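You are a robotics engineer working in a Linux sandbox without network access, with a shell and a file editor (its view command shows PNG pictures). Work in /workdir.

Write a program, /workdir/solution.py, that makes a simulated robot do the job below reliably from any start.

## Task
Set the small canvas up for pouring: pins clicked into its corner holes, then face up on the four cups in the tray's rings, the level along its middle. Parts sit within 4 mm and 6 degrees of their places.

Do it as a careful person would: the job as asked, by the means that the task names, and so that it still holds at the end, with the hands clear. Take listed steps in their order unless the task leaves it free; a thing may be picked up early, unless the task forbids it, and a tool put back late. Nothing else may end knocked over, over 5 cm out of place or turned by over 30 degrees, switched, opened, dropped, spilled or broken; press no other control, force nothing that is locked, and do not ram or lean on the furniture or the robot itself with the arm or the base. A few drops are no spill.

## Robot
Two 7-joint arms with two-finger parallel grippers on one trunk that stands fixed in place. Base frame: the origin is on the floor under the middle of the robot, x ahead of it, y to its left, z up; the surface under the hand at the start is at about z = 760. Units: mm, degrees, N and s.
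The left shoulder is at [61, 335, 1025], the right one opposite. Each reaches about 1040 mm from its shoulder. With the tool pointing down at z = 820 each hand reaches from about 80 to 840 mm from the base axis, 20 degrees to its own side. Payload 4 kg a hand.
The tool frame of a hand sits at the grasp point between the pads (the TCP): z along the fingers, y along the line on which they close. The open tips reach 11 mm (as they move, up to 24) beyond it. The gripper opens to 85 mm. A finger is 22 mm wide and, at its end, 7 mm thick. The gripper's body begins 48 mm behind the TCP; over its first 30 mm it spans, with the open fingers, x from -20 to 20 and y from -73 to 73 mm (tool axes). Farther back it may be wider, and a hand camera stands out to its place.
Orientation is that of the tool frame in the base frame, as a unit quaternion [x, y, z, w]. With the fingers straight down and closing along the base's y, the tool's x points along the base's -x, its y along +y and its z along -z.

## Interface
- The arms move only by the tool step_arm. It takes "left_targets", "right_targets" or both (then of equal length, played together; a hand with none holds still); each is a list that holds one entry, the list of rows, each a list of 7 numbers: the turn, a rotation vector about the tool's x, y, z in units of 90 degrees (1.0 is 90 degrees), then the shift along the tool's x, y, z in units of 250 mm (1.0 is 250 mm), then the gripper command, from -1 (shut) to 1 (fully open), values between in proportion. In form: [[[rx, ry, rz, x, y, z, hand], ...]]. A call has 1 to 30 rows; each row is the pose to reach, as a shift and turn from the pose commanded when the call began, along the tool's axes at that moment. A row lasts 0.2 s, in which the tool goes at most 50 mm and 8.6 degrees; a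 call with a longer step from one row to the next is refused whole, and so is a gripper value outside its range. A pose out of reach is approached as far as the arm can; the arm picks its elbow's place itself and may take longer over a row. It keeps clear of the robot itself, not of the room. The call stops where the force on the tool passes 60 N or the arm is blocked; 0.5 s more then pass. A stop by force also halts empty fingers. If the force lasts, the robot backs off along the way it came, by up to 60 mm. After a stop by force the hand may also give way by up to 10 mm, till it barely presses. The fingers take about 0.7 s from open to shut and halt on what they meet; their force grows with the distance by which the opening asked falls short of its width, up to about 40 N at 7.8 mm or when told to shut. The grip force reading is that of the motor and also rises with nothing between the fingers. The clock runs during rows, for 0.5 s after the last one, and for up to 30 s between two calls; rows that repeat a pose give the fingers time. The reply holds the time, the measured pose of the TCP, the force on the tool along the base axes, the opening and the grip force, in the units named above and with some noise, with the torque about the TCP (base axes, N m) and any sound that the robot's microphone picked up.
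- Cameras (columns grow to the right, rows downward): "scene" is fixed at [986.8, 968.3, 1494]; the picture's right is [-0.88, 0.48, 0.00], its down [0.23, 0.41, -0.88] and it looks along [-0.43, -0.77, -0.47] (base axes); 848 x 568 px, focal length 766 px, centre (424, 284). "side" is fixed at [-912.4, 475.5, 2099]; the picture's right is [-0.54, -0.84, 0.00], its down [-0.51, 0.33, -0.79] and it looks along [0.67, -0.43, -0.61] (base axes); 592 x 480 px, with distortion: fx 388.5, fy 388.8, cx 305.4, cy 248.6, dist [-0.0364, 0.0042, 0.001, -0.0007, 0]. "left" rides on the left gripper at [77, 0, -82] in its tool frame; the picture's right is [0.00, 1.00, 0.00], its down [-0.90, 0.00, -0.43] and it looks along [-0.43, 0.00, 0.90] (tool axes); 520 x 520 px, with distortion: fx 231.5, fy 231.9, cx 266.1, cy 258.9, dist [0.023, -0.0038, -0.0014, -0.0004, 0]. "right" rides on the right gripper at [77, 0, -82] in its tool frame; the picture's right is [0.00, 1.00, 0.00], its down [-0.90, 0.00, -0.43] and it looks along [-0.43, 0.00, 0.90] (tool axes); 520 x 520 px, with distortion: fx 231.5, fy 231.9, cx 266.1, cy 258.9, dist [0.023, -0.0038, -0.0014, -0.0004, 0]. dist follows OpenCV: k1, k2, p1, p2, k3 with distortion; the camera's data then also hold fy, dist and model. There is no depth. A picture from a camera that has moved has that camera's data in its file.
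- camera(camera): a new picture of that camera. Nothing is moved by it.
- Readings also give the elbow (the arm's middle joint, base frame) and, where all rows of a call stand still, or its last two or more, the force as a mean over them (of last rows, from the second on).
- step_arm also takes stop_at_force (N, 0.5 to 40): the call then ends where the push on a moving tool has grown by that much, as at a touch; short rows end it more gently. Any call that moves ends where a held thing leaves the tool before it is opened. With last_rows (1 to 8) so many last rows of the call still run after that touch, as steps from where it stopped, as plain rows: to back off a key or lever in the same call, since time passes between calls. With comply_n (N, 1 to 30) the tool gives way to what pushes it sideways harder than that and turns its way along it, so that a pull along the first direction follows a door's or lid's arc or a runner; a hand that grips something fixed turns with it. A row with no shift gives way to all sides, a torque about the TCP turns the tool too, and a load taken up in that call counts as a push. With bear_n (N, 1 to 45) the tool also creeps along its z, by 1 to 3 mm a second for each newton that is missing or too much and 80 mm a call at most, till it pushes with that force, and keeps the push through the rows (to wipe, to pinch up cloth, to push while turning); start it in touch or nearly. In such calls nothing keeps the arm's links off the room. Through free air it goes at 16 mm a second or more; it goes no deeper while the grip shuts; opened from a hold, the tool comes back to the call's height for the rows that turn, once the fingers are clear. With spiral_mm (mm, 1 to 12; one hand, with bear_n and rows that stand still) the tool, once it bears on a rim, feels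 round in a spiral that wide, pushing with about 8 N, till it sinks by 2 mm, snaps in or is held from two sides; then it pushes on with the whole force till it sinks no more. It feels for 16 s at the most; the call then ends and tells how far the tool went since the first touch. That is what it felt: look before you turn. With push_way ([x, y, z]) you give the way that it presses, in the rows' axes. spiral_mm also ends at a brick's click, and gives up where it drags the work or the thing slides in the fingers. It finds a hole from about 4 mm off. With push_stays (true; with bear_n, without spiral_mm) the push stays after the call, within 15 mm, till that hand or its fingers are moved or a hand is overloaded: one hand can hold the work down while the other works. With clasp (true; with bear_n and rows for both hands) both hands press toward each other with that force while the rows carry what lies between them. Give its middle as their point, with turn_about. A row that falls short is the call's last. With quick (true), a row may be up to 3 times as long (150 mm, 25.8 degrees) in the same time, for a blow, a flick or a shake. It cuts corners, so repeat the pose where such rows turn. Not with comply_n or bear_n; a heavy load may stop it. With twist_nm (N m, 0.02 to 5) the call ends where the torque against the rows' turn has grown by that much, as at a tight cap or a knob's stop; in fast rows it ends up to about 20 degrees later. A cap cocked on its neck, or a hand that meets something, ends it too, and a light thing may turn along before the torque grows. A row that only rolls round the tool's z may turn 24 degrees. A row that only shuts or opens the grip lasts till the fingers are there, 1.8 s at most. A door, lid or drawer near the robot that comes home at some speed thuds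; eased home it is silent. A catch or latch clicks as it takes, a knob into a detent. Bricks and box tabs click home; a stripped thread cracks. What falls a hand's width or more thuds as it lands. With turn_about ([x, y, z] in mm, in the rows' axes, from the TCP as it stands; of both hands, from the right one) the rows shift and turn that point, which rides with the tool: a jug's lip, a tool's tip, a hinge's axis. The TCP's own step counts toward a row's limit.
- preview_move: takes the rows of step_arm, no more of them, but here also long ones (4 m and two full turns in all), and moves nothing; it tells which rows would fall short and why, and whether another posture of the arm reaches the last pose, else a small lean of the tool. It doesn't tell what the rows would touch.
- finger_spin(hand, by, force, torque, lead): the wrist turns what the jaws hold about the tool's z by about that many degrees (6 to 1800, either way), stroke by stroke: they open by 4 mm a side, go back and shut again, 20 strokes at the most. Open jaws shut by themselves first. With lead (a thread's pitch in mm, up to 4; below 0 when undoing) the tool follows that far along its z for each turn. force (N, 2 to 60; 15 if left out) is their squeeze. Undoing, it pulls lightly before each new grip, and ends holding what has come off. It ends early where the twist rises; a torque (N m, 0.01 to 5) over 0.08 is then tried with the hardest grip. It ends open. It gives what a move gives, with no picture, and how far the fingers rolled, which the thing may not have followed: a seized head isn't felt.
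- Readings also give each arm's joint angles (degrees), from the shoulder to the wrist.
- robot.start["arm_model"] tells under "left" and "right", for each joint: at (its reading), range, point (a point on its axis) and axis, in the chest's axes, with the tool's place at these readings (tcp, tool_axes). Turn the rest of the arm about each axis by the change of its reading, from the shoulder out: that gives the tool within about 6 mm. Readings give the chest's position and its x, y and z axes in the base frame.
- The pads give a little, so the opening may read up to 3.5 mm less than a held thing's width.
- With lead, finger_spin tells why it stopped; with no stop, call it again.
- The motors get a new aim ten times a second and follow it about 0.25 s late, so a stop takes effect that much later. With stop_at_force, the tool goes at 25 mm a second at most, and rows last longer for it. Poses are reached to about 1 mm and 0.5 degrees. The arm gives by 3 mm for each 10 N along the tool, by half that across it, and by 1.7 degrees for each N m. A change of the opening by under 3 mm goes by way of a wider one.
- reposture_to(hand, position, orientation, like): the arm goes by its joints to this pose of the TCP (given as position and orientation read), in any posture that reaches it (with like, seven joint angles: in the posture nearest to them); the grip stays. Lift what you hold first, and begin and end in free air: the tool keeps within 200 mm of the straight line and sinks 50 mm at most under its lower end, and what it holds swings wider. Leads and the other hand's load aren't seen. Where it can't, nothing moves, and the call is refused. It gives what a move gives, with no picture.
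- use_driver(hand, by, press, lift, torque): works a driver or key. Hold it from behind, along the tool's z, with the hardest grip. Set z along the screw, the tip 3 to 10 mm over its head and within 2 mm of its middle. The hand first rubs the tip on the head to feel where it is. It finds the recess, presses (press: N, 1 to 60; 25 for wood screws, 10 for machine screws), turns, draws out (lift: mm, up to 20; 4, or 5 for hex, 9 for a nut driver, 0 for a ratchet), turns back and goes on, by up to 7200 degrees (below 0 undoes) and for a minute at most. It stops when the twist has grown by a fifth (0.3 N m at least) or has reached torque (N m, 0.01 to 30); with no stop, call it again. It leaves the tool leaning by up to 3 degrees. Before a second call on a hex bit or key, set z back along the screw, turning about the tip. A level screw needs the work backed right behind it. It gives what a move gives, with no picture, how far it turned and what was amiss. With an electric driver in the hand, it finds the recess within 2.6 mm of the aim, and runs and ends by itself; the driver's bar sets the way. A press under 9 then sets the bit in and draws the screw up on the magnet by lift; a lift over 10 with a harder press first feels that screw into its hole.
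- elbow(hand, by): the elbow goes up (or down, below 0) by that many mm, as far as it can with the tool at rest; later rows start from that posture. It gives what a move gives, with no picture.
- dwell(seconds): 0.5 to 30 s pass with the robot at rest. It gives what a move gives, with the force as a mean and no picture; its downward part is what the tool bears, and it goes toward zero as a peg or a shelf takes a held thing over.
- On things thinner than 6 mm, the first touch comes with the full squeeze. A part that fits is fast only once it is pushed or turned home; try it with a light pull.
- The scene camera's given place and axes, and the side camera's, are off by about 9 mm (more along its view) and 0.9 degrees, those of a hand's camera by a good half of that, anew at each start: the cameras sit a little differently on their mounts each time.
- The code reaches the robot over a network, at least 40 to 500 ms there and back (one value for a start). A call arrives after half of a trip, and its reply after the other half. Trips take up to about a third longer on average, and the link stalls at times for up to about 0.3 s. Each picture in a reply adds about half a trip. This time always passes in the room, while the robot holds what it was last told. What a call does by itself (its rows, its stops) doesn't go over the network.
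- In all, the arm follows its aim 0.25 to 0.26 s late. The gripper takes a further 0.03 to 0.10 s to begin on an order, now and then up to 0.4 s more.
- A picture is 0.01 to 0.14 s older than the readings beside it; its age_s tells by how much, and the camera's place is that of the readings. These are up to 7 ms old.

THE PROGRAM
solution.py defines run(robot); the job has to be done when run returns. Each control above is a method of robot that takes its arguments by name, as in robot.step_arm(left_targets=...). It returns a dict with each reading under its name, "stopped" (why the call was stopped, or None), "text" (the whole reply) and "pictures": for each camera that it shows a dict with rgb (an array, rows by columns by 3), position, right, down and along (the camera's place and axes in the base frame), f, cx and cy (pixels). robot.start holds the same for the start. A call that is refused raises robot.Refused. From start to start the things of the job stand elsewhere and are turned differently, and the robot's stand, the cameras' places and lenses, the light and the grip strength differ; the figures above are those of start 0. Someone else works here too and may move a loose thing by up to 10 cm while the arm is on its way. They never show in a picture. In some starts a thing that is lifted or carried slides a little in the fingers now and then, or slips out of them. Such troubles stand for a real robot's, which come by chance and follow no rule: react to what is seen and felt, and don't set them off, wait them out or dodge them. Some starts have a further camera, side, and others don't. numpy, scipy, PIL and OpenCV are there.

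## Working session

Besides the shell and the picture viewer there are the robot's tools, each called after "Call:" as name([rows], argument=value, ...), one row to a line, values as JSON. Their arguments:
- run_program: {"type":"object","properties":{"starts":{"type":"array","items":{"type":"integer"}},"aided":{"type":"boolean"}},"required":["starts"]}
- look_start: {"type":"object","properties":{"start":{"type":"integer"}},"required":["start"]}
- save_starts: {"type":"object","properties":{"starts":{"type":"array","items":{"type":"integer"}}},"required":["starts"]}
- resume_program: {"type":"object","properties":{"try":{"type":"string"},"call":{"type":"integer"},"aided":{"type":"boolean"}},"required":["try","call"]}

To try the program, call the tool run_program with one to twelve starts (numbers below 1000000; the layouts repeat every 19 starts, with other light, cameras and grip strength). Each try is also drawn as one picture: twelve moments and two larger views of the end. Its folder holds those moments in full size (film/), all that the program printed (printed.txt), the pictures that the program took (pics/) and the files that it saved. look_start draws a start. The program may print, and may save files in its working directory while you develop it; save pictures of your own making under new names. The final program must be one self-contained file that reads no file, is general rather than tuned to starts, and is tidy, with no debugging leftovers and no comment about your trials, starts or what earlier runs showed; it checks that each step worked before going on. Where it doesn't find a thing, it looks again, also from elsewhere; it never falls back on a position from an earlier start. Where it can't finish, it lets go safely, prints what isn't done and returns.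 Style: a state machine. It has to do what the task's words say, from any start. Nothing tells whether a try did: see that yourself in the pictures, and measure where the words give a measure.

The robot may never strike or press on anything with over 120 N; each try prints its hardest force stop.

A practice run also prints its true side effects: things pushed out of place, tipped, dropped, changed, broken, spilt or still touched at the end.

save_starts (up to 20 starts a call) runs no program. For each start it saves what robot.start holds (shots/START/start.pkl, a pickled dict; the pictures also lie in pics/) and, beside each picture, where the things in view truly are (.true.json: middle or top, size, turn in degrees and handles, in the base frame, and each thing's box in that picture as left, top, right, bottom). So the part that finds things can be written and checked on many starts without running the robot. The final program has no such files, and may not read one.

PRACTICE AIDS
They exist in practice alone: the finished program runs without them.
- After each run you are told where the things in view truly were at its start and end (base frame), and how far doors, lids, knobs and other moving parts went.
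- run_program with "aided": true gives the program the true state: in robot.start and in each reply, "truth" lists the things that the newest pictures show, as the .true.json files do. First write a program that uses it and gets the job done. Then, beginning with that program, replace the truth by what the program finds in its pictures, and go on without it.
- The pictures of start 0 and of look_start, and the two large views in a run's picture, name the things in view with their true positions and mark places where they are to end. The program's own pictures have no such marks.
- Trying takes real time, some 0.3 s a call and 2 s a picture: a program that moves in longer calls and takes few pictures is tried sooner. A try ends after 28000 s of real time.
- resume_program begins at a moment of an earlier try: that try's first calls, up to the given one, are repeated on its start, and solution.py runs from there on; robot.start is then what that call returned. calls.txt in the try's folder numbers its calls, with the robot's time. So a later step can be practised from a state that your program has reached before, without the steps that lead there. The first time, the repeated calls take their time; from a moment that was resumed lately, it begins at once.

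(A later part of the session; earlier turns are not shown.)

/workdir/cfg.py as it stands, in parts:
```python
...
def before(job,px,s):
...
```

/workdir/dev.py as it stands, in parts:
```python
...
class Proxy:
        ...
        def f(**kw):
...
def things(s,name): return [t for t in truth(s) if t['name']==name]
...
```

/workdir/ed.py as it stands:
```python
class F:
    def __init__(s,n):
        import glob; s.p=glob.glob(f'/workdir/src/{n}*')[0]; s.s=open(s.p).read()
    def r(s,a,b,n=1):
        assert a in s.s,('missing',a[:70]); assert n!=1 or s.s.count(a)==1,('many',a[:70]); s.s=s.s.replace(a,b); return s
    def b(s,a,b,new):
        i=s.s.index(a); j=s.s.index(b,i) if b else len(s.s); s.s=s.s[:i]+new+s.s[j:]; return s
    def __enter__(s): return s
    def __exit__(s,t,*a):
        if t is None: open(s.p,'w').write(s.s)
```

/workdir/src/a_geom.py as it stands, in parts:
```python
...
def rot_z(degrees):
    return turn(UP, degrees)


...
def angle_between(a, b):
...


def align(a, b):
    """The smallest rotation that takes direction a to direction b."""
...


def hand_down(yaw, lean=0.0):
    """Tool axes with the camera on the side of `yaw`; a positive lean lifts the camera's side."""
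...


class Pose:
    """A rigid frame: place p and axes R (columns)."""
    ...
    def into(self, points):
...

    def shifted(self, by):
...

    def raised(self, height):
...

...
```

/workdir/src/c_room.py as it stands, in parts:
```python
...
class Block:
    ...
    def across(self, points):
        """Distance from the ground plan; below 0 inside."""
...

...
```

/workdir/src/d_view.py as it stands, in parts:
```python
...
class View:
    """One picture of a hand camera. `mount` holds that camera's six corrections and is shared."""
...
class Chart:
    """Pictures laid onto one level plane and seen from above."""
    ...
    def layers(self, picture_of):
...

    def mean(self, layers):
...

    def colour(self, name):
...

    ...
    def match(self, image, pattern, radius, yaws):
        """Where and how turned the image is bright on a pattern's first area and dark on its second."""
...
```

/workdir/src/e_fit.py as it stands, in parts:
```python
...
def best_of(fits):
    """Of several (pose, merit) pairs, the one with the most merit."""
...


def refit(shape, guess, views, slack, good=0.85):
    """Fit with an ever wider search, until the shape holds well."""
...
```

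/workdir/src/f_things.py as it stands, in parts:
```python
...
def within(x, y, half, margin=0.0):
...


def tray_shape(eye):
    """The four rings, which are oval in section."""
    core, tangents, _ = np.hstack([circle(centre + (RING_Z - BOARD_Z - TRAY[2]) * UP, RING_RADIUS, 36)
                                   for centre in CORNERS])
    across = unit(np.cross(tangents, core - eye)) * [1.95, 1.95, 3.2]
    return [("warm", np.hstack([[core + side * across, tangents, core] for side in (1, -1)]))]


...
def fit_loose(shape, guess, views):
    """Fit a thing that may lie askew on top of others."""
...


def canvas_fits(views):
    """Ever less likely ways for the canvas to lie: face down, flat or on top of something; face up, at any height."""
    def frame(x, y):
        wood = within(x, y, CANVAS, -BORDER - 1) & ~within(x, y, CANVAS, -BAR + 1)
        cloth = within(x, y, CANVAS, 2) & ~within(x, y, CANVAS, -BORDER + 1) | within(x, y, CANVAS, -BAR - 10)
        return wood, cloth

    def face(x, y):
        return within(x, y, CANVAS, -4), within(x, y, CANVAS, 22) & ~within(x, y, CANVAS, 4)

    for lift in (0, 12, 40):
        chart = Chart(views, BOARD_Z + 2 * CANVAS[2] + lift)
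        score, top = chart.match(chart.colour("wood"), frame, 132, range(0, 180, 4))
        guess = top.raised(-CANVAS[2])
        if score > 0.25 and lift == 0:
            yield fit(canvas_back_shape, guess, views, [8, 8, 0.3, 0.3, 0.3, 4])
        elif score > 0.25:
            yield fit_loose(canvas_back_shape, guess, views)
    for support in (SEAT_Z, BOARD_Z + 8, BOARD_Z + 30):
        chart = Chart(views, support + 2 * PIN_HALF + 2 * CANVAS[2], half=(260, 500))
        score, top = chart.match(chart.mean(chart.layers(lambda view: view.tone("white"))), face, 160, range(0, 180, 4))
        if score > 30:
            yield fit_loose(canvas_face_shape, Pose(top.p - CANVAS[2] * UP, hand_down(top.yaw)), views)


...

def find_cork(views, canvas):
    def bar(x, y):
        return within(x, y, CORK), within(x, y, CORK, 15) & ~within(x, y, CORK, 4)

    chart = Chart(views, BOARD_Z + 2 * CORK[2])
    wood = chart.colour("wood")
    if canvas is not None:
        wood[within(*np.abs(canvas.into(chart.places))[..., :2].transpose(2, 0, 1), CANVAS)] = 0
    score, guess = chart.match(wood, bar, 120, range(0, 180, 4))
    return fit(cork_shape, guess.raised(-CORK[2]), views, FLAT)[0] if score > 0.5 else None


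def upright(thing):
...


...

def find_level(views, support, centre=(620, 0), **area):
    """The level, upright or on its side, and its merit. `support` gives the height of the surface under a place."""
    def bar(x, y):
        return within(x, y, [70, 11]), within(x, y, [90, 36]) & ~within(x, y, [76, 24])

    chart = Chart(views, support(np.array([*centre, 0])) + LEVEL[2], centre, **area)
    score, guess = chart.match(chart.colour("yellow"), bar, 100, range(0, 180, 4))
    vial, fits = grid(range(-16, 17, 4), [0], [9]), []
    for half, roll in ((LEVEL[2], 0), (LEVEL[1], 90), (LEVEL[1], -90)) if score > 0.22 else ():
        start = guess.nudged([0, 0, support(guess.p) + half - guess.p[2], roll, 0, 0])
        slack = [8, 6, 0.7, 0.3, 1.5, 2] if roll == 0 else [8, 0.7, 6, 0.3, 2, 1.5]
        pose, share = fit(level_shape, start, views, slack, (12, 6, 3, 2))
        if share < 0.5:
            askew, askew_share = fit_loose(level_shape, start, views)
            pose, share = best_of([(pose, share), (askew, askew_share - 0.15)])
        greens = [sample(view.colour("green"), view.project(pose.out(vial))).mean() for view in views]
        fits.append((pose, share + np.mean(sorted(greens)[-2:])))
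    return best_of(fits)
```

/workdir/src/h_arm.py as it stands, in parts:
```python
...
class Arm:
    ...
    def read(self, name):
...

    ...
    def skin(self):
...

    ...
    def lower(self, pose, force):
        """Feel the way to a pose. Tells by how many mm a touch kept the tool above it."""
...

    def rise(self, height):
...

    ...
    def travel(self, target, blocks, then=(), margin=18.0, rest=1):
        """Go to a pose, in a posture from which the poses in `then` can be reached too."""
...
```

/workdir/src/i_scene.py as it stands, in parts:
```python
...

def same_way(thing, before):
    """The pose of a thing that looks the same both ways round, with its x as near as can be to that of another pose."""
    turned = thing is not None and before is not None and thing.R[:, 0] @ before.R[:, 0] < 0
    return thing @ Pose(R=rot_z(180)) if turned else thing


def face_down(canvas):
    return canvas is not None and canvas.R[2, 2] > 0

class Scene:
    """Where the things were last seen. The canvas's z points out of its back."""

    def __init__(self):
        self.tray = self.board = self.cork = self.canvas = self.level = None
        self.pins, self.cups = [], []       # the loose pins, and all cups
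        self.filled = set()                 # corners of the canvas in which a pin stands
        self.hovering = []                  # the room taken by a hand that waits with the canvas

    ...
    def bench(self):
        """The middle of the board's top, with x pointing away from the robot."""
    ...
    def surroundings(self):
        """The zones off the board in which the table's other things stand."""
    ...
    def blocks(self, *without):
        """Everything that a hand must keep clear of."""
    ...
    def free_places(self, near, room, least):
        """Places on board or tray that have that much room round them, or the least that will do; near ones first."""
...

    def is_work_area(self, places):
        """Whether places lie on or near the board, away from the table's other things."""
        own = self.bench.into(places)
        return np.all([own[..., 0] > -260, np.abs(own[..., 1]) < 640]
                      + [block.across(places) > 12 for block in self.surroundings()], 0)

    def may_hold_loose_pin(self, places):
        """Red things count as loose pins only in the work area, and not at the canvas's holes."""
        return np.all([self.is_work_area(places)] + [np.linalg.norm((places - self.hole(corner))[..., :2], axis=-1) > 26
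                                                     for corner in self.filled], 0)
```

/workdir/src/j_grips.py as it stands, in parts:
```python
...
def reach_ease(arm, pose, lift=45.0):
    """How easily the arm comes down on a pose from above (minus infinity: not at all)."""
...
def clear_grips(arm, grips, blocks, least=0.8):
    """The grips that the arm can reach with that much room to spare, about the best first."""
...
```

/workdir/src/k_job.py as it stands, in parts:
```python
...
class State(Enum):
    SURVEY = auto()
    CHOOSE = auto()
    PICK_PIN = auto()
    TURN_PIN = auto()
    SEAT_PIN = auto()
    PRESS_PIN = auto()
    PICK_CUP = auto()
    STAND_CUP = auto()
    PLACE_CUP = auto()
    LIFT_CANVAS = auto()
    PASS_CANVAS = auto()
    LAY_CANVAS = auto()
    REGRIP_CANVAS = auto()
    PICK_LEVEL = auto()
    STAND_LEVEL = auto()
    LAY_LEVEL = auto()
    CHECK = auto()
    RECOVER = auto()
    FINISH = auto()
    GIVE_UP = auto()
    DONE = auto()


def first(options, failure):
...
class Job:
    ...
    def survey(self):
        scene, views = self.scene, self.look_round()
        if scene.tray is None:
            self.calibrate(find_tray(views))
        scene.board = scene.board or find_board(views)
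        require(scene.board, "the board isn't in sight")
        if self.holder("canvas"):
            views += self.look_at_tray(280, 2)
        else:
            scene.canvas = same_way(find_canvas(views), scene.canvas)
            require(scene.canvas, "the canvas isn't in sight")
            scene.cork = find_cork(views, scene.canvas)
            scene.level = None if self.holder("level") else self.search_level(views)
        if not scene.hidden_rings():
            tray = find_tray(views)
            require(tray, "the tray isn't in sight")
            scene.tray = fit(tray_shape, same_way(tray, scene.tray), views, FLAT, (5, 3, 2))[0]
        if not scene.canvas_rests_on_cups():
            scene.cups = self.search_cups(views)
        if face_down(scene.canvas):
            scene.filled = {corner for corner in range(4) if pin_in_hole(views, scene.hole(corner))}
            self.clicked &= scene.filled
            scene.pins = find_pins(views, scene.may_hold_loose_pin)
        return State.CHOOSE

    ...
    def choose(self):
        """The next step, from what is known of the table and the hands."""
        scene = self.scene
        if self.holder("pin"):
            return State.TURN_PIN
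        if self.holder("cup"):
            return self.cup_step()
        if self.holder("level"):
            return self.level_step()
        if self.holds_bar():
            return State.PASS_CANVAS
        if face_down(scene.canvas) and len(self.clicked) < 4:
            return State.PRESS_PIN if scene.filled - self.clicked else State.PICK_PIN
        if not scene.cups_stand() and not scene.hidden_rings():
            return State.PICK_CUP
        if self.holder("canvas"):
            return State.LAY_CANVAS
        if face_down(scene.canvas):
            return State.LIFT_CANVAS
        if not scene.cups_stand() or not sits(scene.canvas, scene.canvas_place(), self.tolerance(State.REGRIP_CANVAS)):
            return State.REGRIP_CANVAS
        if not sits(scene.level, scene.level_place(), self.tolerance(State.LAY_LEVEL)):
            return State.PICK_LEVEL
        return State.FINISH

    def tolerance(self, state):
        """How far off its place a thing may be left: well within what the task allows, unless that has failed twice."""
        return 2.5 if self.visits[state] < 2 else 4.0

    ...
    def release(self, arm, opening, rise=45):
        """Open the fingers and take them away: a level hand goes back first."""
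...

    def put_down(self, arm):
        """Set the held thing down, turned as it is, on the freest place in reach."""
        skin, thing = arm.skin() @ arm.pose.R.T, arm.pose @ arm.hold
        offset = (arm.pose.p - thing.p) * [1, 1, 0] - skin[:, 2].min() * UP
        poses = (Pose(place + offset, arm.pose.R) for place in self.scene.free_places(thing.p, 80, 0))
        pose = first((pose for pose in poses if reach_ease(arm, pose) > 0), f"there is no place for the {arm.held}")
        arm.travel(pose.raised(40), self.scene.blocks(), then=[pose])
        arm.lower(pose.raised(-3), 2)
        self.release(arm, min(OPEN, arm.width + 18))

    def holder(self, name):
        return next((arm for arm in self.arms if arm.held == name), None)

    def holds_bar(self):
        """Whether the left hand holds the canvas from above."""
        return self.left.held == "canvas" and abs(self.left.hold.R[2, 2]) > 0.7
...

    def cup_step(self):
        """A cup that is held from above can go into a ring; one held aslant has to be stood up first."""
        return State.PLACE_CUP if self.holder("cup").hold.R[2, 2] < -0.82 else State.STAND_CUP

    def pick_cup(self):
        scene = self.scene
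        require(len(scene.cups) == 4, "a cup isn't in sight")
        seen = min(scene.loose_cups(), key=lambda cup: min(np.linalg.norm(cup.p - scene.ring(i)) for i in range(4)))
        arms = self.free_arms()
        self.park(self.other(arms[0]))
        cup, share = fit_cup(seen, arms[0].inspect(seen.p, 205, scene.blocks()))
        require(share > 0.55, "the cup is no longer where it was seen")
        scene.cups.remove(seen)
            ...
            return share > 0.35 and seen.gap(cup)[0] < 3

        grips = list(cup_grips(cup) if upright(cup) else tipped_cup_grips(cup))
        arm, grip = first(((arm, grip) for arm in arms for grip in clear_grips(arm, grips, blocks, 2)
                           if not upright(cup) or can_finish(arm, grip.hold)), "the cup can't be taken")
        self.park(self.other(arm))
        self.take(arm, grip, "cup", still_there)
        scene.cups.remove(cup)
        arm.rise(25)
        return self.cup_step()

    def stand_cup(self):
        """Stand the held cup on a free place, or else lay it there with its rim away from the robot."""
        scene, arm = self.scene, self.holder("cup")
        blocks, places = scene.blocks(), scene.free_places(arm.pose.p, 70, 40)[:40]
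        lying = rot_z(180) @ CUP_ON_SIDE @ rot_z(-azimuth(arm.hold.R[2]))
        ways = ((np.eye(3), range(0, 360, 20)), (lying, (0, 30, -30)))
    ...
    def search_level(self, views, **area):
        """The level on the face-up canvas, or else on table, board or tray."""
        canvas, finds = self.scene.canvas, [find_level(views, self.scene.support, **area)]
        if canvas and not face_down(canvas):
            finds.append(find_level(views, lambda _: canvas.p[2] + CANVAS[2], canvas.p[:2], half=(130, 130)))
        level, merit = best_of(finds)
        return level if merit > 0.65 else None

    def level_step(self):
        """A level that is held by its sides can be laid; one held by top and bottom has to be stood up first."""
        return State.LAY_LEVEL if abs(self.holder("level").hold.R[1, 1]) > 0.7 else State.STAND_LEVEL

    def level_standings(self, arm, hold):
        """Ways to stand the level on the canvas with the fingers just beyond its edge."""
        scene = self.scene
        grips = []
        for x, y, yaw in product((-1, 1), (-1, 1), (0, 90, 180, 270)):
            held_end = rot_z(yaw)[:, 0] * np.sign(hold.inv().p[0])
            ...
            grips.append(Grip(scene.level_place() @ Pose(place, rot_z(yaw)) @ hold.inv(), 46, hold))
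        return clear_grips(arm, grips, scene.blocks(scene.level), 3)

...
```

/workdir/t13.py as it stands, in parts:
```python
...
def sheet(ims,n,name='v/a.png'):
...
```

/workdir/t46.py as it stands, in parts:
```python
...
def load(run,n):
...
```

```bash
cd /workdir && grep -E "camera" runs/026_start3027/log.txt | sed -n '128,150p' | tr '\n' ';'; cat src/d_view.py src/e_fit.py
```

```text
496 camera right #127 SURVEY;498 camera right #128 SURVEY;505 camera left #129 SURVEY;507 camera left #130 SURVEY;509 camera left #131 SURVEY;511 camera left #132 SURVEY;514 camera right #133 SURVEY;516 camera right #134 SURVEY;518 camera right #135 SURVEY;520 camera right #136 SURVEY;525 camera left #137 SURVEY;527 camera left #138 SURVEY;529 camera left #139 SURVEY;531 camera left #140 SURVEY;534 camera right #141 SURVEY;536 camera right #142 SURVEY;538 camera right #143 SURVEY;540 camera right #144 SURVEY;545 camera left #145 SURVEY;547 camera left #146 SURVEY;549 camera left #147 SURVEY;551 camera left #148 SURVEY;554 camera right #149 SURVEY;# ---------------------------------------------------------------- pictures

CAMERA_PLACE = np.array([77.0, 0.0, -81.0])
CAMERA_AXES = Rotation.from_matrix(np.array([[0, 1, 0], [-0.9026, 0, -0.4304], [-0.4304, 0, 0.9026]]).T).as_matrix()


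def sample(image, pixels):
    pixels = np.asarray(pixels)
    return ndimage.map_coordinates(image, [pixels[..., 1], pixels[..., 0]], order=1, mode="nearest")


def ramp(values, zero, one):
    return np.clip((values - zero) / (one - zero), 0, 1)


def peak_offset(left, middle, right):
    """Where a parabola through three evenly spaced values has its top."""
    return np.clip(0.5 * (left - right) / np.minimum(left - 2 * middle + right, -1e-6), -1, 1)


class View:
    """One picture of a hand camera. `mount` holds that camera's six corrections and is shared."""

    def __init__(self, picture, tcp, mount, opening):
        self.rgb = np.asarray(picture["rgb"])
        axes = np.array([picture["right"], picture["down"], picture["along"]], float).T
        self.tool = Pose(tcp, Rotation.from_matrix(axes).as_matrix() @ CAMERA_AXES.T)
        self.mount = mount
        self.focal = np.array([picture["f"], picture.get("fy", picture["f"])], float)
        self.centre = np.array([picture["cx"], picture["cy"]], float)
        self.dist = np.array(picture.get("dist", np.zeros(5)), float)
        self.size = np.array(self.rgb.shape[1::-1])
        self.tone, self.colour = lru_cache(self._tone), lru_cache(self._colour)
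        self.open_sight, finger = np.ones(self.rgb.shape[:2], np.float32), finger_points(opening)
        for part in (finger, finger * [1, -1, 1], grid([-20, 20], [-45, 45], [-46, -80])):
            self.hide(self.tool.out(part))

    @property
    def eye(self):
        return self.tool @ Pose(CAMERA_PLACE, CAMERA_AXES).nudged(self.mount)

    def project(self, points):
        c = self.eye.into(points)
        depth = np.maximum(c[..., 2], 1.0)
        x, y = np.clip(c[..., 0] / depth, -1.8, 1.8), np.clip(c[..., 1] / depth, -1.8, 1.8)
        k1, k2, p1, p2, k3 = self.dist
        r2 = x * x + y * y
        radial = 1 + r2 * (k1 + r2 * (k2 + r2 * k3))
        u = x * radial + 2 * p1 * x * y + p2 * (r2 + 2 * x * x)
        v = y * radial + 2 * p2 * x * y + p1 * (r2 + 2 * y * y)
        return np.stack([u, v], -1) * self.focal + self.centre

    def rays(self, pixels):
        """Lines of sight in the base frame."""
        if len(pixels) == 0:
            return np.zeros((0, 3))
        xy = cv2.undistortPoints(((pixels - self.centre) / self.focal)[:, None], np.eye(3), self.dist)[:, 0]
        return unit(np.c_[xy, np.ones(len(xy))]) @ self.eye.R.T

    def inside(self, pixels, border=3):
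        return ((pixels >= border) & (pixels < self.size - 1 - border)).all(-1)

    def sees(self, pixels):
        """Which pixels lie in the picture and are not hidden."""
        return self.inside(pixels) & (sample(self.open_sight, pixels) > 0.9)

    def hide(self, corners):
        """From now on, don't heed the part of the picture that a convex body covers."""
        hull = cv2.convexHull(np.round(self.project(corners)).astype(np.int32))
        cv2.fillConvexPoly(self.open_sight, hull, 0.0)
        cv2.polylines(self.open_sight, [hull], True, 0.0, 5)

    @cached_property
    def planes(self):
        return cv2.GaussianBlur(self.rgb.astype(np.float32), (0, 0), 0.7).transpose(2, 0, 1).copy()

    @property
    def tints(self):
        """Warmth (how far red leads over blue), and hue from 0 (red) to 1 (yellow)."""
        r, g, b = self.planes
        return (r - b) / (r + 20), (g - b) / np.maximum(r - b, 1)

    def _tone(self, name):
        """A grey picture in which things of one colour stand out bright."""
        r, g, b = self.planes
        return {"white": lambda: np.minimum(r, b), "any": lambda: np.minimum(r, b), "dark": lambda: -g,
                "warm": lambda: r - b, "wood": lambda: -b, "blue": lambda: -r, "red": lambda: r - g,
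                "yellow": lambda: 200 * (g - b) / (g + b + 60)}[name]()

    def _colour(self, name):
        """From 0 to 1, how surely each pixel has that colour."""
        warmth, hue = self.tints
        r, g, b = self.planes
        return {"orange": lambda: ramp(warmth, 0.1, 0.3) * ramp(hue, 0.05, 0.12) * ramp(hue, 0.62, 0.5),
                "wood": lambda: ramp(warmth, 0.1, 0.3) * ramp(hue, 0.3, 0.45) * ramp(warmth, 0.7, 0.6),
                "yellow": lambda: ramp(warmth, 0.22, 0.36) * ramp(hue, 0.62, 0.72) * ramp(warmth + hue, 1.1, 1.25),
                "green": lambda: ramp((g - b) / (g + 20), 0.3, 0.45) * ramp((g - r) / (g + 20), 0.0, 0.08),
                "blue": lambda: ramp(warmth, -0.12, -0.25),
                "red": lambda: ramp((r - g) / (r + 20), 0.26, 0.4) * ramp(warmth, 0.2, 0.3) * ramp(hue, 0.18, 0.1),
                }[name]()

    @cached_property
    def red_outline(self):
        """Pixels on the rims of red things, moved to where the red falls off most steeply."""
        mask = (self.colour("red") > 0.5).astype(np.uint8)
        contours = cv2.findContours(mask, cv2.RETR_EXTERNAL, cv2.CHAIN_APPROX_NONE)[0]
        points = np.vstack([np.zeros((0, 2))] + [c[:, 0] for c in contours if len(c) > 14])
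        points = points[self.inside(points, 4)]
        soft = cv2.GaussianBlur(mask.astype(np.float32), (0, 0), 1.2)
        normals = -unit(np.stack([sample(g, points) for g in np.gradient(soft)[::-1]], -1))
        steps = np.arange(-3.0, 3.6, 0.5)
        values = sample(self.tone("red"), points[:, None] + steps[:, None] * normals[:, None])
        fall = values[:, :-2] - values[:, 2:]
        best = fall[:, 1:-1].argmax(1) + 1
        left, middle, right = (fall[np.arange(len(best)), best + i] for i in (-1, 0, 1))
        shift = steps[best + 1] + 0.5 * peak_offset(left, middle, right)
        return (points + shift[:, None] * normals)[(middle >= np.maximum(left, right)) & (middle > 6)]


class Chart:
    """Pictures laid onto one level plane and seen from above."""

    CELL = 2.5

    def __init__(self, views, z, centre=(620, 0), half=(340, 660)):
        xs, ys = (np.arange(c - h, c + h, self.CELL) for c, h in zip(centre, half))
        self.places = grid(xs, ys, [z]).reshape(len(xs), len(ys), 3)
        self.views = views
        self.pixels = [view.project(self.places).astype(np.float32) for view in views]
        self.seen = [view.sees(pixels) for view, pixels in zip(views, self.pixels)]

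    def layers(self, picture_of):
        return [cv2.remap(picture_of(view), pixels, None, cv2.INTER_LINEAR)
                for view, pixels in zip(self.views, self.pixels)]

    def mean(self, layers):
        total = np.sum([layer * seen for layer, seen in zip(layers, self.seen)], 0)
        return (total / np.maximum(np.sum(self.seen, 0), 1)).astype(np.float32)

    def colour(self, name):
        return self.mean(self.layers(lambda view: view.colour(name)))

    def peaks(self, image, least):
        """Places where the image is brightest in its neighbourhood, the brightest first."""
        tops = (image == ndimage.maximum_filter(image, 9)) & (image > least)
        return self.places[tops][np.argsort(-image[tops])]

    def stencil(self, radius):
        steps = np.arange(-(radius // self.CELL), radius // self.CELL + 1) * self.CELL
        return grid(steps, steps, [0]).reshape(len(steps), len(steps), 3)

    def match(self, image, pattern, radius, yaws):
        """Where and how turned the image is bright on a pattern's first area and dark on its second."""
        stencil, best = self.stencil(radius), (-np.inf, None)
        for yaw in yaws:
            own = np.abs(stencil @ rot_z(yaw))
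            bright, dark = pattern(own[..., 0], own[..., 1])
            kernel = (bright / bright.sum() - dark / dark.sum()).astype(np.float32)
            score = cv2.filter2D(image, -1, kernel, borderType=cv2.BORDER_CONSTANT)
            cell = np.unravel_index(score.argmax(), score.shape)
            if score[cell] > best[0]:
                best = float(score[cell]), Pose(self.places[cell], rot_z(yaw))
        return best


# ---------------------------------------------------------------- fitting shapes to pictures

# A shape is a function of the eye's place in the shape's frame. It lists the edges in sight as
# (tone, edge), where an edge holds points, their tangents and points on the tone's bright side.
# With the tone "any", either side may be the bright one.

def circle(centre, radius, count, outward=True):
    ring = heading(np.arange(count) * 360 / count)
    return np.array([centre + radius * ring, np.cross(UP, ring), centre + (radius - 2 * outward + 1) * ring])


def line(a, b, bright, spacing=6.0):
    a, b = np.array(a, float), np.array(b, float)
    count = max(2, int(np.linalg.norm(b - a) / spacing))
    points = a + np.linspace(0.5, count - 0.5, count)[:, None] / count * (b - a)
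    return np.array([points, 0 * points + unit(b - a), points + unit(bright)])


def rectangle(half_x, half_y, z, spacing=6.0, outward=True):
    corners = np.array([[1, 1, 1], [-1, 1, 1], [-1, -1, 1], [1, -1, 1]]) * [half_x, half_y, z]
    return np.hstack([line(a, b, np.cross(UP, b - a) * (2 * outward - 1), spacing)
                      for a, b in zip(corners, np.roll(corners, -1, 0))])


def box_outline(half, eye, spacing=6.0, ends=True):
    """The edges of a box that border its faces in sight; without `ends` its x faces don't count."""
    half, edges = np.array(half, float), []
    for i, j, k in ((0, 1, 2), (1, 2, 0), (2, 0, 1)):
        for sj, sk in ((1, 1), (1, -1), (-1, 1), (-1, -1)):
            facing = [sign * eye[axis] > half[axis] and (ends or axis > 0) for axis, sign in ((j, sj), (k, sk))]
            if facing[0] != facing[1]:
                along, sides = np.eye(3)[i] * half[i], (np.eye(3)[j] * sj, np.eye(3)[k] * sk)
                middle = (sides[0] + sides[1]) * half
                edges.append(line(middle - along, middle + along, -sides[int(facing[0])], spacing))
    return np.hstack(edges) if edges else np.zeros((3, 0, 3))


def trace(view, shape, pose, reach):
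    """Look up to `reach` pixels across each edge. Gives the points, normals, pixels found and their weights."""
    found = []
    steps = np.arange(-reach - 1, reach + 1.1, 0.5)
    for tone, (points, tangents, bright) in shape(pose.into(view.eye.p)):
        pixels, ahead, inner = (view.project(pose.out(p)) for p in (points, points + 0.5 * tangents, bright))
        normals = unit(ahead - pixels)[:, ::-1] * [1, -1]
        normals *= np.where((normals * (pixels - inner)).sum(1, keepdims=True) < 0, -1, 1)
        seen = view.sees(pixels - 2 * normals) & view.sees(pixels + 2 * normals)
        points, pixels, normals = points[seen], pixels[seen], normals[seen]
        values = sample(view.tone(tone), pixels[:, None] + steps[:, None] * normals[:, None])
        fall = values[:, :-2] - values[:, 2:]
        fall = np.abs(fall) if tone == "any" else fall
        inner_fall = fall[:, 1:-1]
        peaks = np.where((inner_fall >= fall[:, :-2]) & (inner_fall >= fall[:, 2:]), np.maximum(inner_fall, 0), 0)
        best = (np.sqrt(peaks) * np.exp(-0.6 * (steps[2:-2] / reach) ** 2)).argmax(1)
        index = np.arange(len(best))
        shift = steps[best + 2] + 0.5 * peak_offset(*(fall[index, best + i] for i in range(3)))
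        found.append((points, normals, pixels + shift[:, None] * normals, ramp(peaks[index, best], 3, 12)))
    return [np.concatenate(part) for part in zip(*found)]


def fit(shape, guess, views, slack, reaches=(8, 4, 2, 2), mount=None):
    """The pose near the guess that lays the shape's edges on those in the pictures, and the share of them that hold.

    `slack` tells how far the guess may be off, in mm and degrees along its own axes.
    A camera's `mount` that is given is corrected too.
    """
    slack = np.concatenate([slack, [] if mount is None else [6, 6, 6, 0.7, 0.7, 0.7]])
    free = np.flatnonzero(slack)

    def posed(x):
        change = np.zeros(len(slack))
        change[free] = x * slack[free]
        if mount is not None:
            mount[:] = change[6:]
        return guess.nudged(change[:6])

    def misses(x):
        pose = posed(x)
        return np.concatenate([((view.project(pose.out(points)) - pixels) * normals).sum(1)
                               for view, (points, normals, pixels, _) in zip(views, traces)])

    x = np.zeros(len(free))
    if mount is not None:
        x[-6:] = mount / slack[-6:]
    for reach in reaches:
        traces = [trace(view, shape, posed(x), reach) for view in views]
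        weights = np.concatenate([[]] + [t[3] for t in traces])
        if len(weights) < 12:
            return guess, 0.0
        x = robust_solve(lambda x: misses(x) * weights, x, reach / 5)
    return posed(x), float(np.mean((np.abs(misses(x)) < 0.9) * weights))


def best_of(fits):
    """Of several (pose, merit) pairs, the one with the most merit."""
    return max(fits, key=lambda pair: pair[1], default=(None, 0.0))


def refit(shape, guess, views, slack, good=0.85):
    """Fit with an ever wider search, until the shape holds well."""
    fits = []
    for reaches in ((2.5, 2), (5, 3, 2), (9, 5, 3, 2), (16, 9, 5, 3, 2)):
        fits.append(fit(shape, guess, views, slack, reaches))
        if fits[-1][1] >= good:
            break
    return best_of(fits)


def robust_solve(residuals, x, scale, rounds=8):
    """Least squares that gives little heed to residuals beyond `scale`; x is expected within about 1 of zero."""
    for _ in range(rounds):
        now = residuals(x)
        slopes = np.array([(residuals(x + 1e-3 * e) - now) / 1e-3 for e in np.eye(len(x))]).T
        change = np.zeros(len(x))
        for _ in range(6):
            heed = slopes.T / (1 + ((now + slopes @ change) / scale) ** 2)
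            change = -np.linalg.solve(heed @ slopes + np.eye(len(x)), heed @ now + x)
        x = x + change
        if np.abs(slopes @ change).max() < 0.05:
            break
    return x
```

```bash
cd /workdir && cat > t47.py <<'EOF'
from t46 import *
from t13 import *
def views(run,j,a,b):
    from PIL import Image
    P=pickle.load(open(f'runs/{run}/views.pkl','rb'))
    files=sorted(f for f in glob.glob(f'runs/{run}/pics/*.png') if f.endswith(('left.png','right.png')) and not os.path.basename(f).startswith('000'))
    M={'left':j.left.mount,'right':j.right.mount}
    return [View(dict(p,rgb=np.array(Image.open(f).convert('RGB'))),p['tcp'],M[p['hand']],p['width']) for p,f in zip(P,files[-len(P):]) if a<=p['call']<=b]
def fm(P): return 'None' if P is None else '<%.1f %.1f %.1f y%.1f e%.1f z%.1f>'%(*P.p,P.yaw,np.degrees(np.arcsin(np.clip(P.R[2,0],-1,1))),angle_between(P.R[:,2],UP))
if __name__=='__main__':
    run='026_start3027'; j=load(run,473)
    for a,b in((473,492),(501,521)):
        V=views(run,j,a,b); print(len(V))
        for p,s in canvas_fits(V): print(fm(p),round(s,2))
        print('prior',[fm(x) if isinstance(x,Pose) else x for x in refit(canvas_face_shape,j.scene.canvas,V,[4,4,2,2,2,3])])
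    ch=Chart(V,864,half=(260,500)); im=ch.mean(ch.layers(lambda v:v.tone('white')))
    top=cv2.resize(cv2.cvtColor(np.clip(im,0,255).astype(np.uint8),cv2.COLOR_GRAY2RGB)[::-1,::-1],(1040,520))
    sheet([top,np.hstack([V[2].rgb,V[6].rgb])],1)
EOF
timeout 300 python t47.py
```

```text
8
<428.4 253.2 777.0 y89.5 e0.1 z0.1> 0.14
<426.7 254.1 782.7 y89.1 e1.1 z16.9> 0.25
<316.4 595.8 753.3 y91.5 e-3.7 z4.5> 0.53
<803.1 401.4 865.3 y83.8 e-4.1 z153.0> 0.12
<808.9 410.1 817.1 y90.6 e3.9 z172.7> 0.16
<807.1 402.8 836.2 y90.1 e0.3 z171.1> 0.17
prior ['<605.5 -2.4 854.5 y89.6 e-0.5 z179.5>', 0.8642694611008428]
8
<432.2 262.9 777.0 y89.9 e-0.0 z0.0> 0.14
<427.4 254.3 765.4 y89.0 e1.9 z1.9> 0.23
<429.1 262.9 791.9 y89.7 e-0.1 z21.4> 0.22
<723.9 425.6 862.1 y0.6 e-4.6 z169.6> 0.08
<741.4 431.1 809.5 y12.7 e-19.1 z160.5> 0.1
<719.4 441.9 800.5 y-10.1 e14.7 z161.6> 0.18
prior ['<606.2 -2.4 854.5 y89.7 e-0.2 z179.7>', 0.9029840335045776]
```

View /workdir/v/a.png

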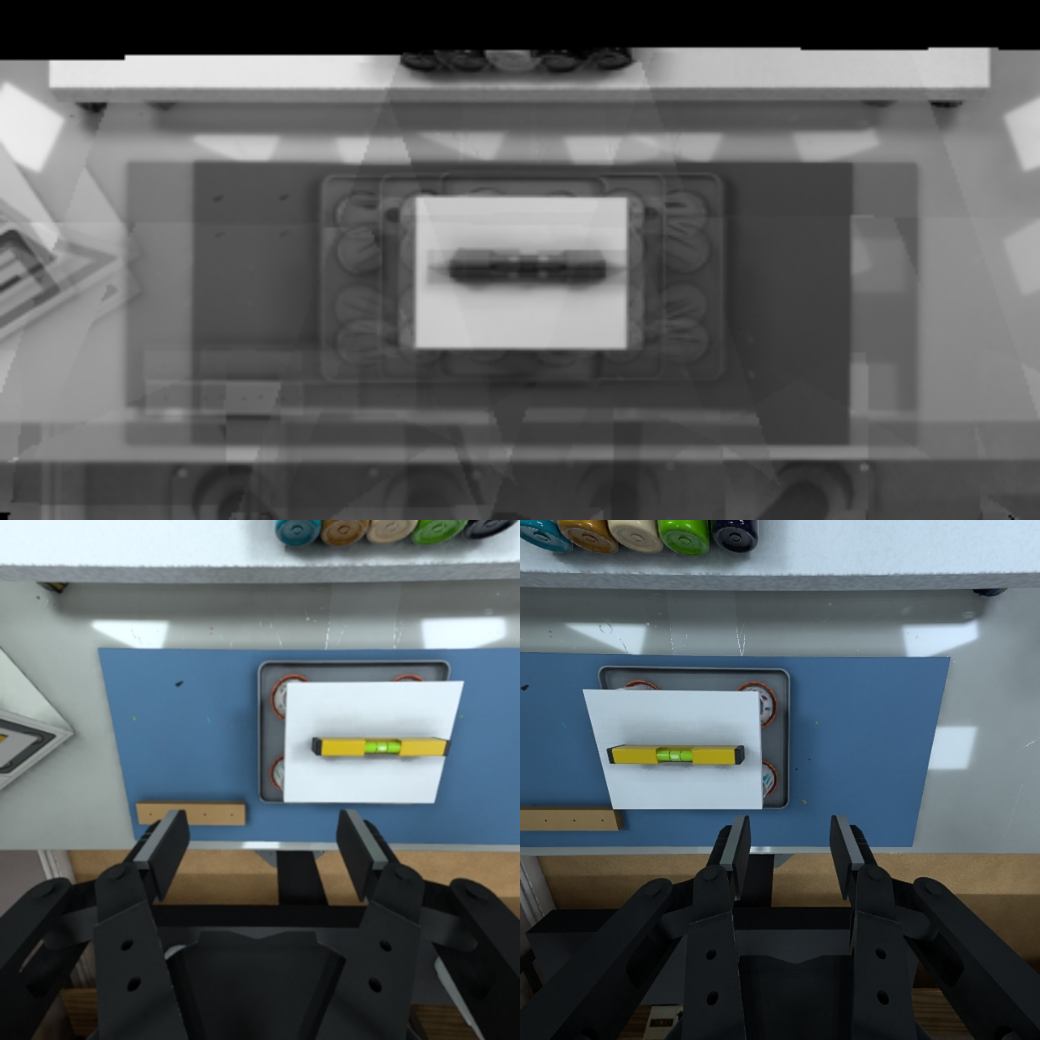

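```bash
cd /workdir && python - <<'EOF'
from ed import F
with F('d') as f:
    f.r('''    def match(self, image, pattern, radius, yaws):
        """Where and how turned the image is bright on a pattern's first area and dark on its second."""
        stencil, best = self.stencil(radius), (-np.inf, None)
''','''    def match(self, image, pattern, radius, yaws, may_lie=None):
        """Where and how turned the image is bright on a pattern's first area and dark on its second."""
        stencil, best = self.stencil(radius), (-np.inf, Pose())
        barred = np.where(may_lie(self.places), 0, -np.inf) if may_lie else 0
''')
    f.r("borderType=cv2.BORDER_CONSTANT)\n","borderType=cv2.BORDER_CONSTANT) + barred\n")
with F('f') as f:
    f.b('def canvas_fits','def find_cork','''def shape_of_canvas(canvas):
    return canvas_back_shape if face_down(canvas) else canvas_face_shape


def face_down(canvas):
    return canvas is not None and canvas.R[2, 2] > 0


def canvas_fits(views, may_lie, before):
    """Ever less likely ways for the canvas to lie: as before; face down, flat or askew; face up, at any height."""
    def frame(x, y):
        wood = within(x, y, CANVAS, -BORDER - 1) & ~within(x, y, CANVAS, -BAR + 1)
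        cloth = within(x, y, CANVAS, 2) & ~within(x, y, CANVAS, -BORDER + 1) | within(x, y, CANVAS, -BAR - 10)
        return wood, cloth

    def face(x, y):
        return within(x, y, CANVAS, -4) & ~within(x, y, CANVAS, -40), within(x, y, CANVAS, 22) & ~within(x, y, CANVAS, 4)

    if before is not None:
        pose, share = fit(shape_of_canvas(before), before, views, [3, 3, 1, 1, 1, 2], (3, 2))
        yield pose, share - 0.1
    for lift in (0, 12, 40):
        chart = Chart(views, BOARD_Z + 2 * CANVAS[2] + lift)
        score, top = chart.match(chart.colour("wood"), frame, 132, range(0, 180, 4), may_lie)
        guess = top.raised(-CANVAS[2])
        if score > 0.25 and lift == 0:
            yield fit(canvas_back_shape, guess, views, [8, 8, 0.3, 0.3, 0.3, 4])
        elif score > 0.25:
            yield fit_loose(canvas_back_shape, guess, views)
    for support in (SEAT_Z, BOARD_Z + 8, BOARD_Z + 30):
        chart = Chart(views, support + 2 * PIN_HALF + 2 * CANVAS[2])
        white = chart.mean(chart.layers(lambda view: view.tone("white")))
        score, top = chart.match(white, face, 160, range(0, 180, 4), may_lie)
        if score > 30:
            yield fit_loose(canvas_face_shape, Pose(top.p - CANVAS[2] * UP, hand_down(top.yaw)), views)


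def find_canvas(views, may_lie, before):
    fits = []
    for pose, share in canvas_fits(views, may_lie, before):
        if may_lie(pose.p) and pose.p[2] > TABLE_Z + 5:
            fits.append((pose, share))
            if share > 0.62:
                break
    pose, share = best_of(fits)
    return same_way(pose, before) if share > 0.52 else None


''')
    f.r('''def tray_shape(eye):''','''def same_way(thing, before):
    """The pose of a thing that looks the same both ways round, with its x as near as can be to that of another pose."""
    turned = before is not None and thing.R[:, 0] @ before.R[:, 0] < 0
    return thing @ Pose(R=rot_z(180)) if turned else thing


def tray_shape(eye):''')
    f.r("def find_cork(views, canvas):","def find_cork(views, may_lie, canvas):")
    f.r("chart.match(wood, bar, 120, range(0, 180, 4))","chart.match(wood, bar, 120, range(0, 180, 4), may_lie)")
    f.r("def find_level(views, support, centre=(620, 0), **area):","def find_level(views, may_lie, support, centre=(620, 0), **area):")
    f.r('''chart.match(chart.colour("yellow"), bar, 100, range(0, 180, 4))''','''chart.match(chart.colour("yellow"), bar, 100, range(0, 180, 4), may_lie)''')
with F('i') as f:
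    f.b('def same_way','class Scene','')
    f.b('    def is_work_area','    def may_hold_loose_pin','''    def is_work_area(self, places, margin=12):
        """Whether places lie on or near the board, away from the table's other things."""
        own = self.bench.into(places)
        return np.all([own[..., 0] > margin - 272, np.abs(own[..., 1]) < 652 - margin]
                      + [block.across(places) > margin for block in self.surroundings()], 0)

    def may_hold_canvas(self, places):
        return self.is_work_area(places, 40)

''')
with F('k') as f:
    f.r("same_way(find_canvas(views), scene.canvas)","find_canvas(views, scene.may_hold_canvas, scene.canvas)")
    f.r("find_cork(views, scene.canvas)","find_cork(views, scene.is_work_area, scene.canvas)")
    f.r('''        canvas, finds = self.scene.canvas, [find_level(views, self.scene.support, **area)]
        if canvas and not face_down(canvas):
            finds.append(find_level(views, lambda _: canvas.p[2] + CANVAS[2], canvas.p[:2], half=(130, 130)))
''','''        canvas, may_lie = self.scene.canvas, self.scene.is_work_area
        finds = [find_level(views, may_lie, self.scene.support, **area)]
        if canvas and not face_down(canvas):
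            finds.append(find_level(views, may_lie, lambda _: canvas.p[2] + CANVAS[2], canvas.p[:2], half=(130, 130)))
''')
    f.r('''        """How far off its place a thing may be left: well within what the task allows, unless that has failed twice."""
        return 2.5 if self.visits[state] < 2 else 4.0''','''        """How far off its place a thing may be left: well within what the task allows, unless that keeps failing."""
        return 2.5 if self.visits[state] < 4 else 3.8''')
    f.r('''        if self.holder("cup"):
            return self.cup_step()
        if self.holder("level"):
            return self.level_step()
''','''        if self.holder("cup"):
            return State.STAND_CUP
        if self.holder("level"):
            return State.LEAVE_LEVEL
''')
    f.r("    STAND_LEVEL = auto()\n","    LEAVE_LEVEL = auto()\n    STAND_LEVEL = auto()\n")
    f.b('    def cup_step','    def pick_cup','')
    f.r('''        arm.rise(25)
        return self.cup_step()''','''        arm.rise(25)
        held_from_above = arm.hold.R[2, 2] < -0.82
        return State.PLACE_CUP if held_from_above else State.STAND_CUP''')
    f.b('    def level_step','    def level_standings','')
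    f.r('''        arm.rise(25)
        return self.level_step()
''','''        arm.rise(25)
        return State.LAY_LEVEL if upright(level) else State.STAND_LEVEL

    def leave_level(self):
        """After a setback the level is put down, to be taken afresh."""
        self.scene.level = self.put_down(self.holder("level"))
        return State.CHOOSE
''')
    f.r("return clear_grips(arm, grips, scene.blocks(scene.level), 3)","return clear_grips(arm, grips, scene.blocks(scene.level), 1)")
    f.b('    def put_down','    def holder','''    def put_down(self, arm):
        """Set the held thing down flat on the freest place in reach. Gives its pose there."""
        thing = arm.pose @ arm.hold
        top = max([*thing.R.T, *-thing.R.T], key=lambda axis: axis[2])
        tool = Pose(R=align(top, UP) @ arm.pose.R)
        tool.p = -(tool @ arm.hold).p * [1, 1, 0] - tool.out(arm.skin())[:, 2].min() * UP
        poses = (tool.shifted(place) for place in self.scene.free_places(thing.p, 80, 0))
        pose = first((pose for pose in poses if reach_ease(arm, pose) > 0), f"there is no place for the {arm.held}")
        arm.travel(pose.raised(40), self.scene.blocks(), then=[pose])
        arm.lower(pose.raised(-3), 2)
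        thing = arm.pose @ arm.hold
        self.release(arm, min(OPEN, arm.width + 18))
        return thing

''')
EOF
cat > t48.py <<'EOF'
from t47 import *
import sys
for run in sorted(os.path.basename(r) for r in glob.glob('runs/026*')):
    S=pickle.load(open(f'runs/{run}/states.pkl','rb')); ns=sorted(S)
    log=open(f'runs/{run}/log.txt').read()
    for n in [int(x) for x in re.findall(r'== (\d+) SURVEY',log)]:
        nx=[m for m in ns if m>n][0]; j=load(run,nx); j0=load(run,n)
        if j0.holder('canvas'): continue
        V=views(run,j,n,nx)[:8]; sc=j.scene; t0=time.time()
        c=find_canvas(V,sc.may_hold_canvas,None); sc.canvas=c
        print(run,n,fm(c),fm(find_canvas(V,sc.may_hold_canvas,j0.scene.canvas)),'level',fm(j.search_level(V)),'%.0fs'%(time.time()-t0),flush=True)
EOF
timeout 570 python t48.py
```

```text
026_start1001 0 <719.8 192.5 776.7 y57.2 e0.3 z0.3> <719.8 192.5 776.7 y57.2 e0.3 z0.3> level <477.0 -220.6 782.9 y84.1 e-0.3 z0.3> 6s
026_start1001 67 <719.8 192.5 776.5 y57.3 e0.4 z0.4> <719.7 192.6 776.1 y57.3 e0.3 z0.4> level <477.2 -220.7 783.3 y84.1 e-0.0 z0.2> 5s
026_start1001 152 <719.9 192.4 776.7 y57.2 e0.3 z0.4> <720.0 192.4 776.6 y57.2 e0.4 z0.4> level <477.2 -220.6 783.2 y84.0 e-0.0 z0.0> 4s
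026_start1001 236 <719.8 192.4 776.5 y57.2 e0.3 z0.3> <719.8 192.4 776.1 y57.2 e0.2 z0.3> level <477.0 -220.8 782.8 y84.1 e-0.3 z0.3> 5s
026_start3003 0 <644.7 173.2 776.7 y89.9 e0.1 z0.1> <644.7 173.2 776.7 y89.9 e0.1 z0.1> level <599.8 -424.5 783.0 y33.9 e-0.6 z0.6> 5s
026_start3003 302 <625.6 166.1 776.7 y89.6 e-0.0 z0.1> <625.6 166.1 776.7 y89.6 e-0.0 z0.1> level <599.8 -423.7 783.9 y33.9 e-0.5 z0.5> 4s
026_start3003 386 <619.5 -99.5 854.7 y89.9 e0.0 z179.6> <619.5 -99.5 854.7 y89.9 e0.0 z179.6> level <603.6 -386.7 784.4 y40.4 e-0.1 z0.2> 10s
026_start3003 424 <620.3 -99.4 855.0 y89.9 e-0.0 z180.0> <620.3 -99.4 855.0 y89.9 e-0.0 z179.9> level <620.8 -96.3 879.0 y90.2 e0.4 z0.4> 12s
026_start3027 0 <681.9 237.9 776.6 y175.1 e-0.1 z0.3> <681.9 237.9 776.6 y175.1 e-0.1 z0.3> level <419.3 -147.7 783.5 y95.9 e0.7 z0.7> 4s
026_start3027 241 <680.1 237.6 776.6 y175.0 e-0.2 z0.4> <680.1 237.6 776.4 y175.0 e-0.2 z0.4> level <418.8 -147.3 783.5 y96.0 e0.3 z0.4> 4s
026_start3027 383 <625.5 233.9 785.6 y131.5 e-2.9 z3.7> <625.5 233.9 785.6 y131.5 e-2.9 z3.7> level <419.0 -147.5 783.3 y95.9 e0.6 z0.6> 8s
026_start3027 473 <605.5 -2.4 854.5 y89.6 e-0.5 z179.5> <605.5 -2.4 854.5 y89.6 e-0.5 z179.5> level <609.5 -8.9 878.3 y89.5 e-0.7 z0.8> 14s
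026_start3027 501 <606.2 -2.4 854.5 y89.7 e-0.3 z179.7> <606.2 -2.4 854.5 y89.7 e-0.3 z179.7> level <609.5 -8.9 878.7 y89.4 e-0.6 z0.6> 19s
026_start3027 523 <605.6 -2.3 854.5 y89.7 e-0.4 z179.6> <605.6 -2.3 854.5 y89.7 e-0.4 z179.6> level <609.7 -8.6 878.8 y89.5 e-0.8 z0.8> 18s
026_start3027 543 <605.5 -2.4 854.5 y89.7 e-0.3 z179.6> <605.5 -2.4 854.5 y89.7 e-0.3 z179.6> level <609.3 -8.6 878.4 y89.6 e-0.2 z0.4> 17s
026_start4000 0 <674.0 241.5 776.8 y177.4 e-0.1 z0.1> <674.0 241.5 776.8 y177.4 e-0.1 z0.1> level <466.6 -412.3 783.5 y97.0 e-0.6 z0.6> 5s
026_start4000 334 <633.6 138.3 786.0 y82.3 e-4.6 z4.7> <633.6 138.3 786.0 y82.3 e-4.6 z4.7> level <466.6 -411.7 783.4 y97.0 e-0.7 z0.7> 8s
026_start4012 0 <670.0 325.8 776.9 y92.8 e0.0 z0.1> <670.0 325.8 776.9 y92.8 e0.0 z0.1> level <384.1 -31.5 770.0 y77.3 e-0.6 z90.1> 4s
026_start4012 63 <670.0 325.8 777.0 y92.8 e0.0 z0.1> <670.0 325.8 777.0 y92.8 e0.0 z0.1> level <384.3 -31.6 770.1 y77.4 e-0.8 z90.1> 3s
026_start4012 354 <623.2 197.5 830.2 y82.0 e-18.5 z161.5> <623.2 197.5 830.2 y82.0 e-18.5 z161.5> level <383.8 -31.1 769.3 y77.0 e0.3 z90.0> 15sTraceback (most recent call last):
  File "/workdir/t48.py", line 10, in <module>
    c=find_canvas(V,sc.may_hold_canvas,None); sc.canvas=c
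  File "/workdir/src/f_things.py", line 145, in find_canvas
    for pose, share in canvas_fits(views, may_lie, before):
                       ~~~~~~~~~~~^^^^^^^^^^^^^^^^^^^^^^^^
  File "/workdir/src/f_things.py", line 129, in canvas_fits
    score, top = chart.match(chart.colour("wood"), frame, 132, range(0, 180, 4), may_lie)
                 ~~~~~~~~~~~^^^^^^^^^^^^^^^^^^^^^^^^^^^^^^^^^^^^^^^^^^^^^^^^^^^^^^^^^^^^^
  File "/workdir/src/d_view.py", line 160, in match
    score = cv2.filter2D(image, -1, kernel, borderType=cv2.BORDER_CONSTANT) + barred
            ~~~~~~~~~~~~^^^^^^^^^^^^^^^^^^^^^^^^^^^^^^^^^^^^^^^^^^^^^^^^^^^
cv2.error: OpenCV(4.12.0) :-1: error: (-5:Bad argument) in function 'filter2D'
> Overload resolution failed:
>  - src is not a numpy array, neither a scalar
>  - Expected Ptr<cv::UMat> for argument 'src'
```

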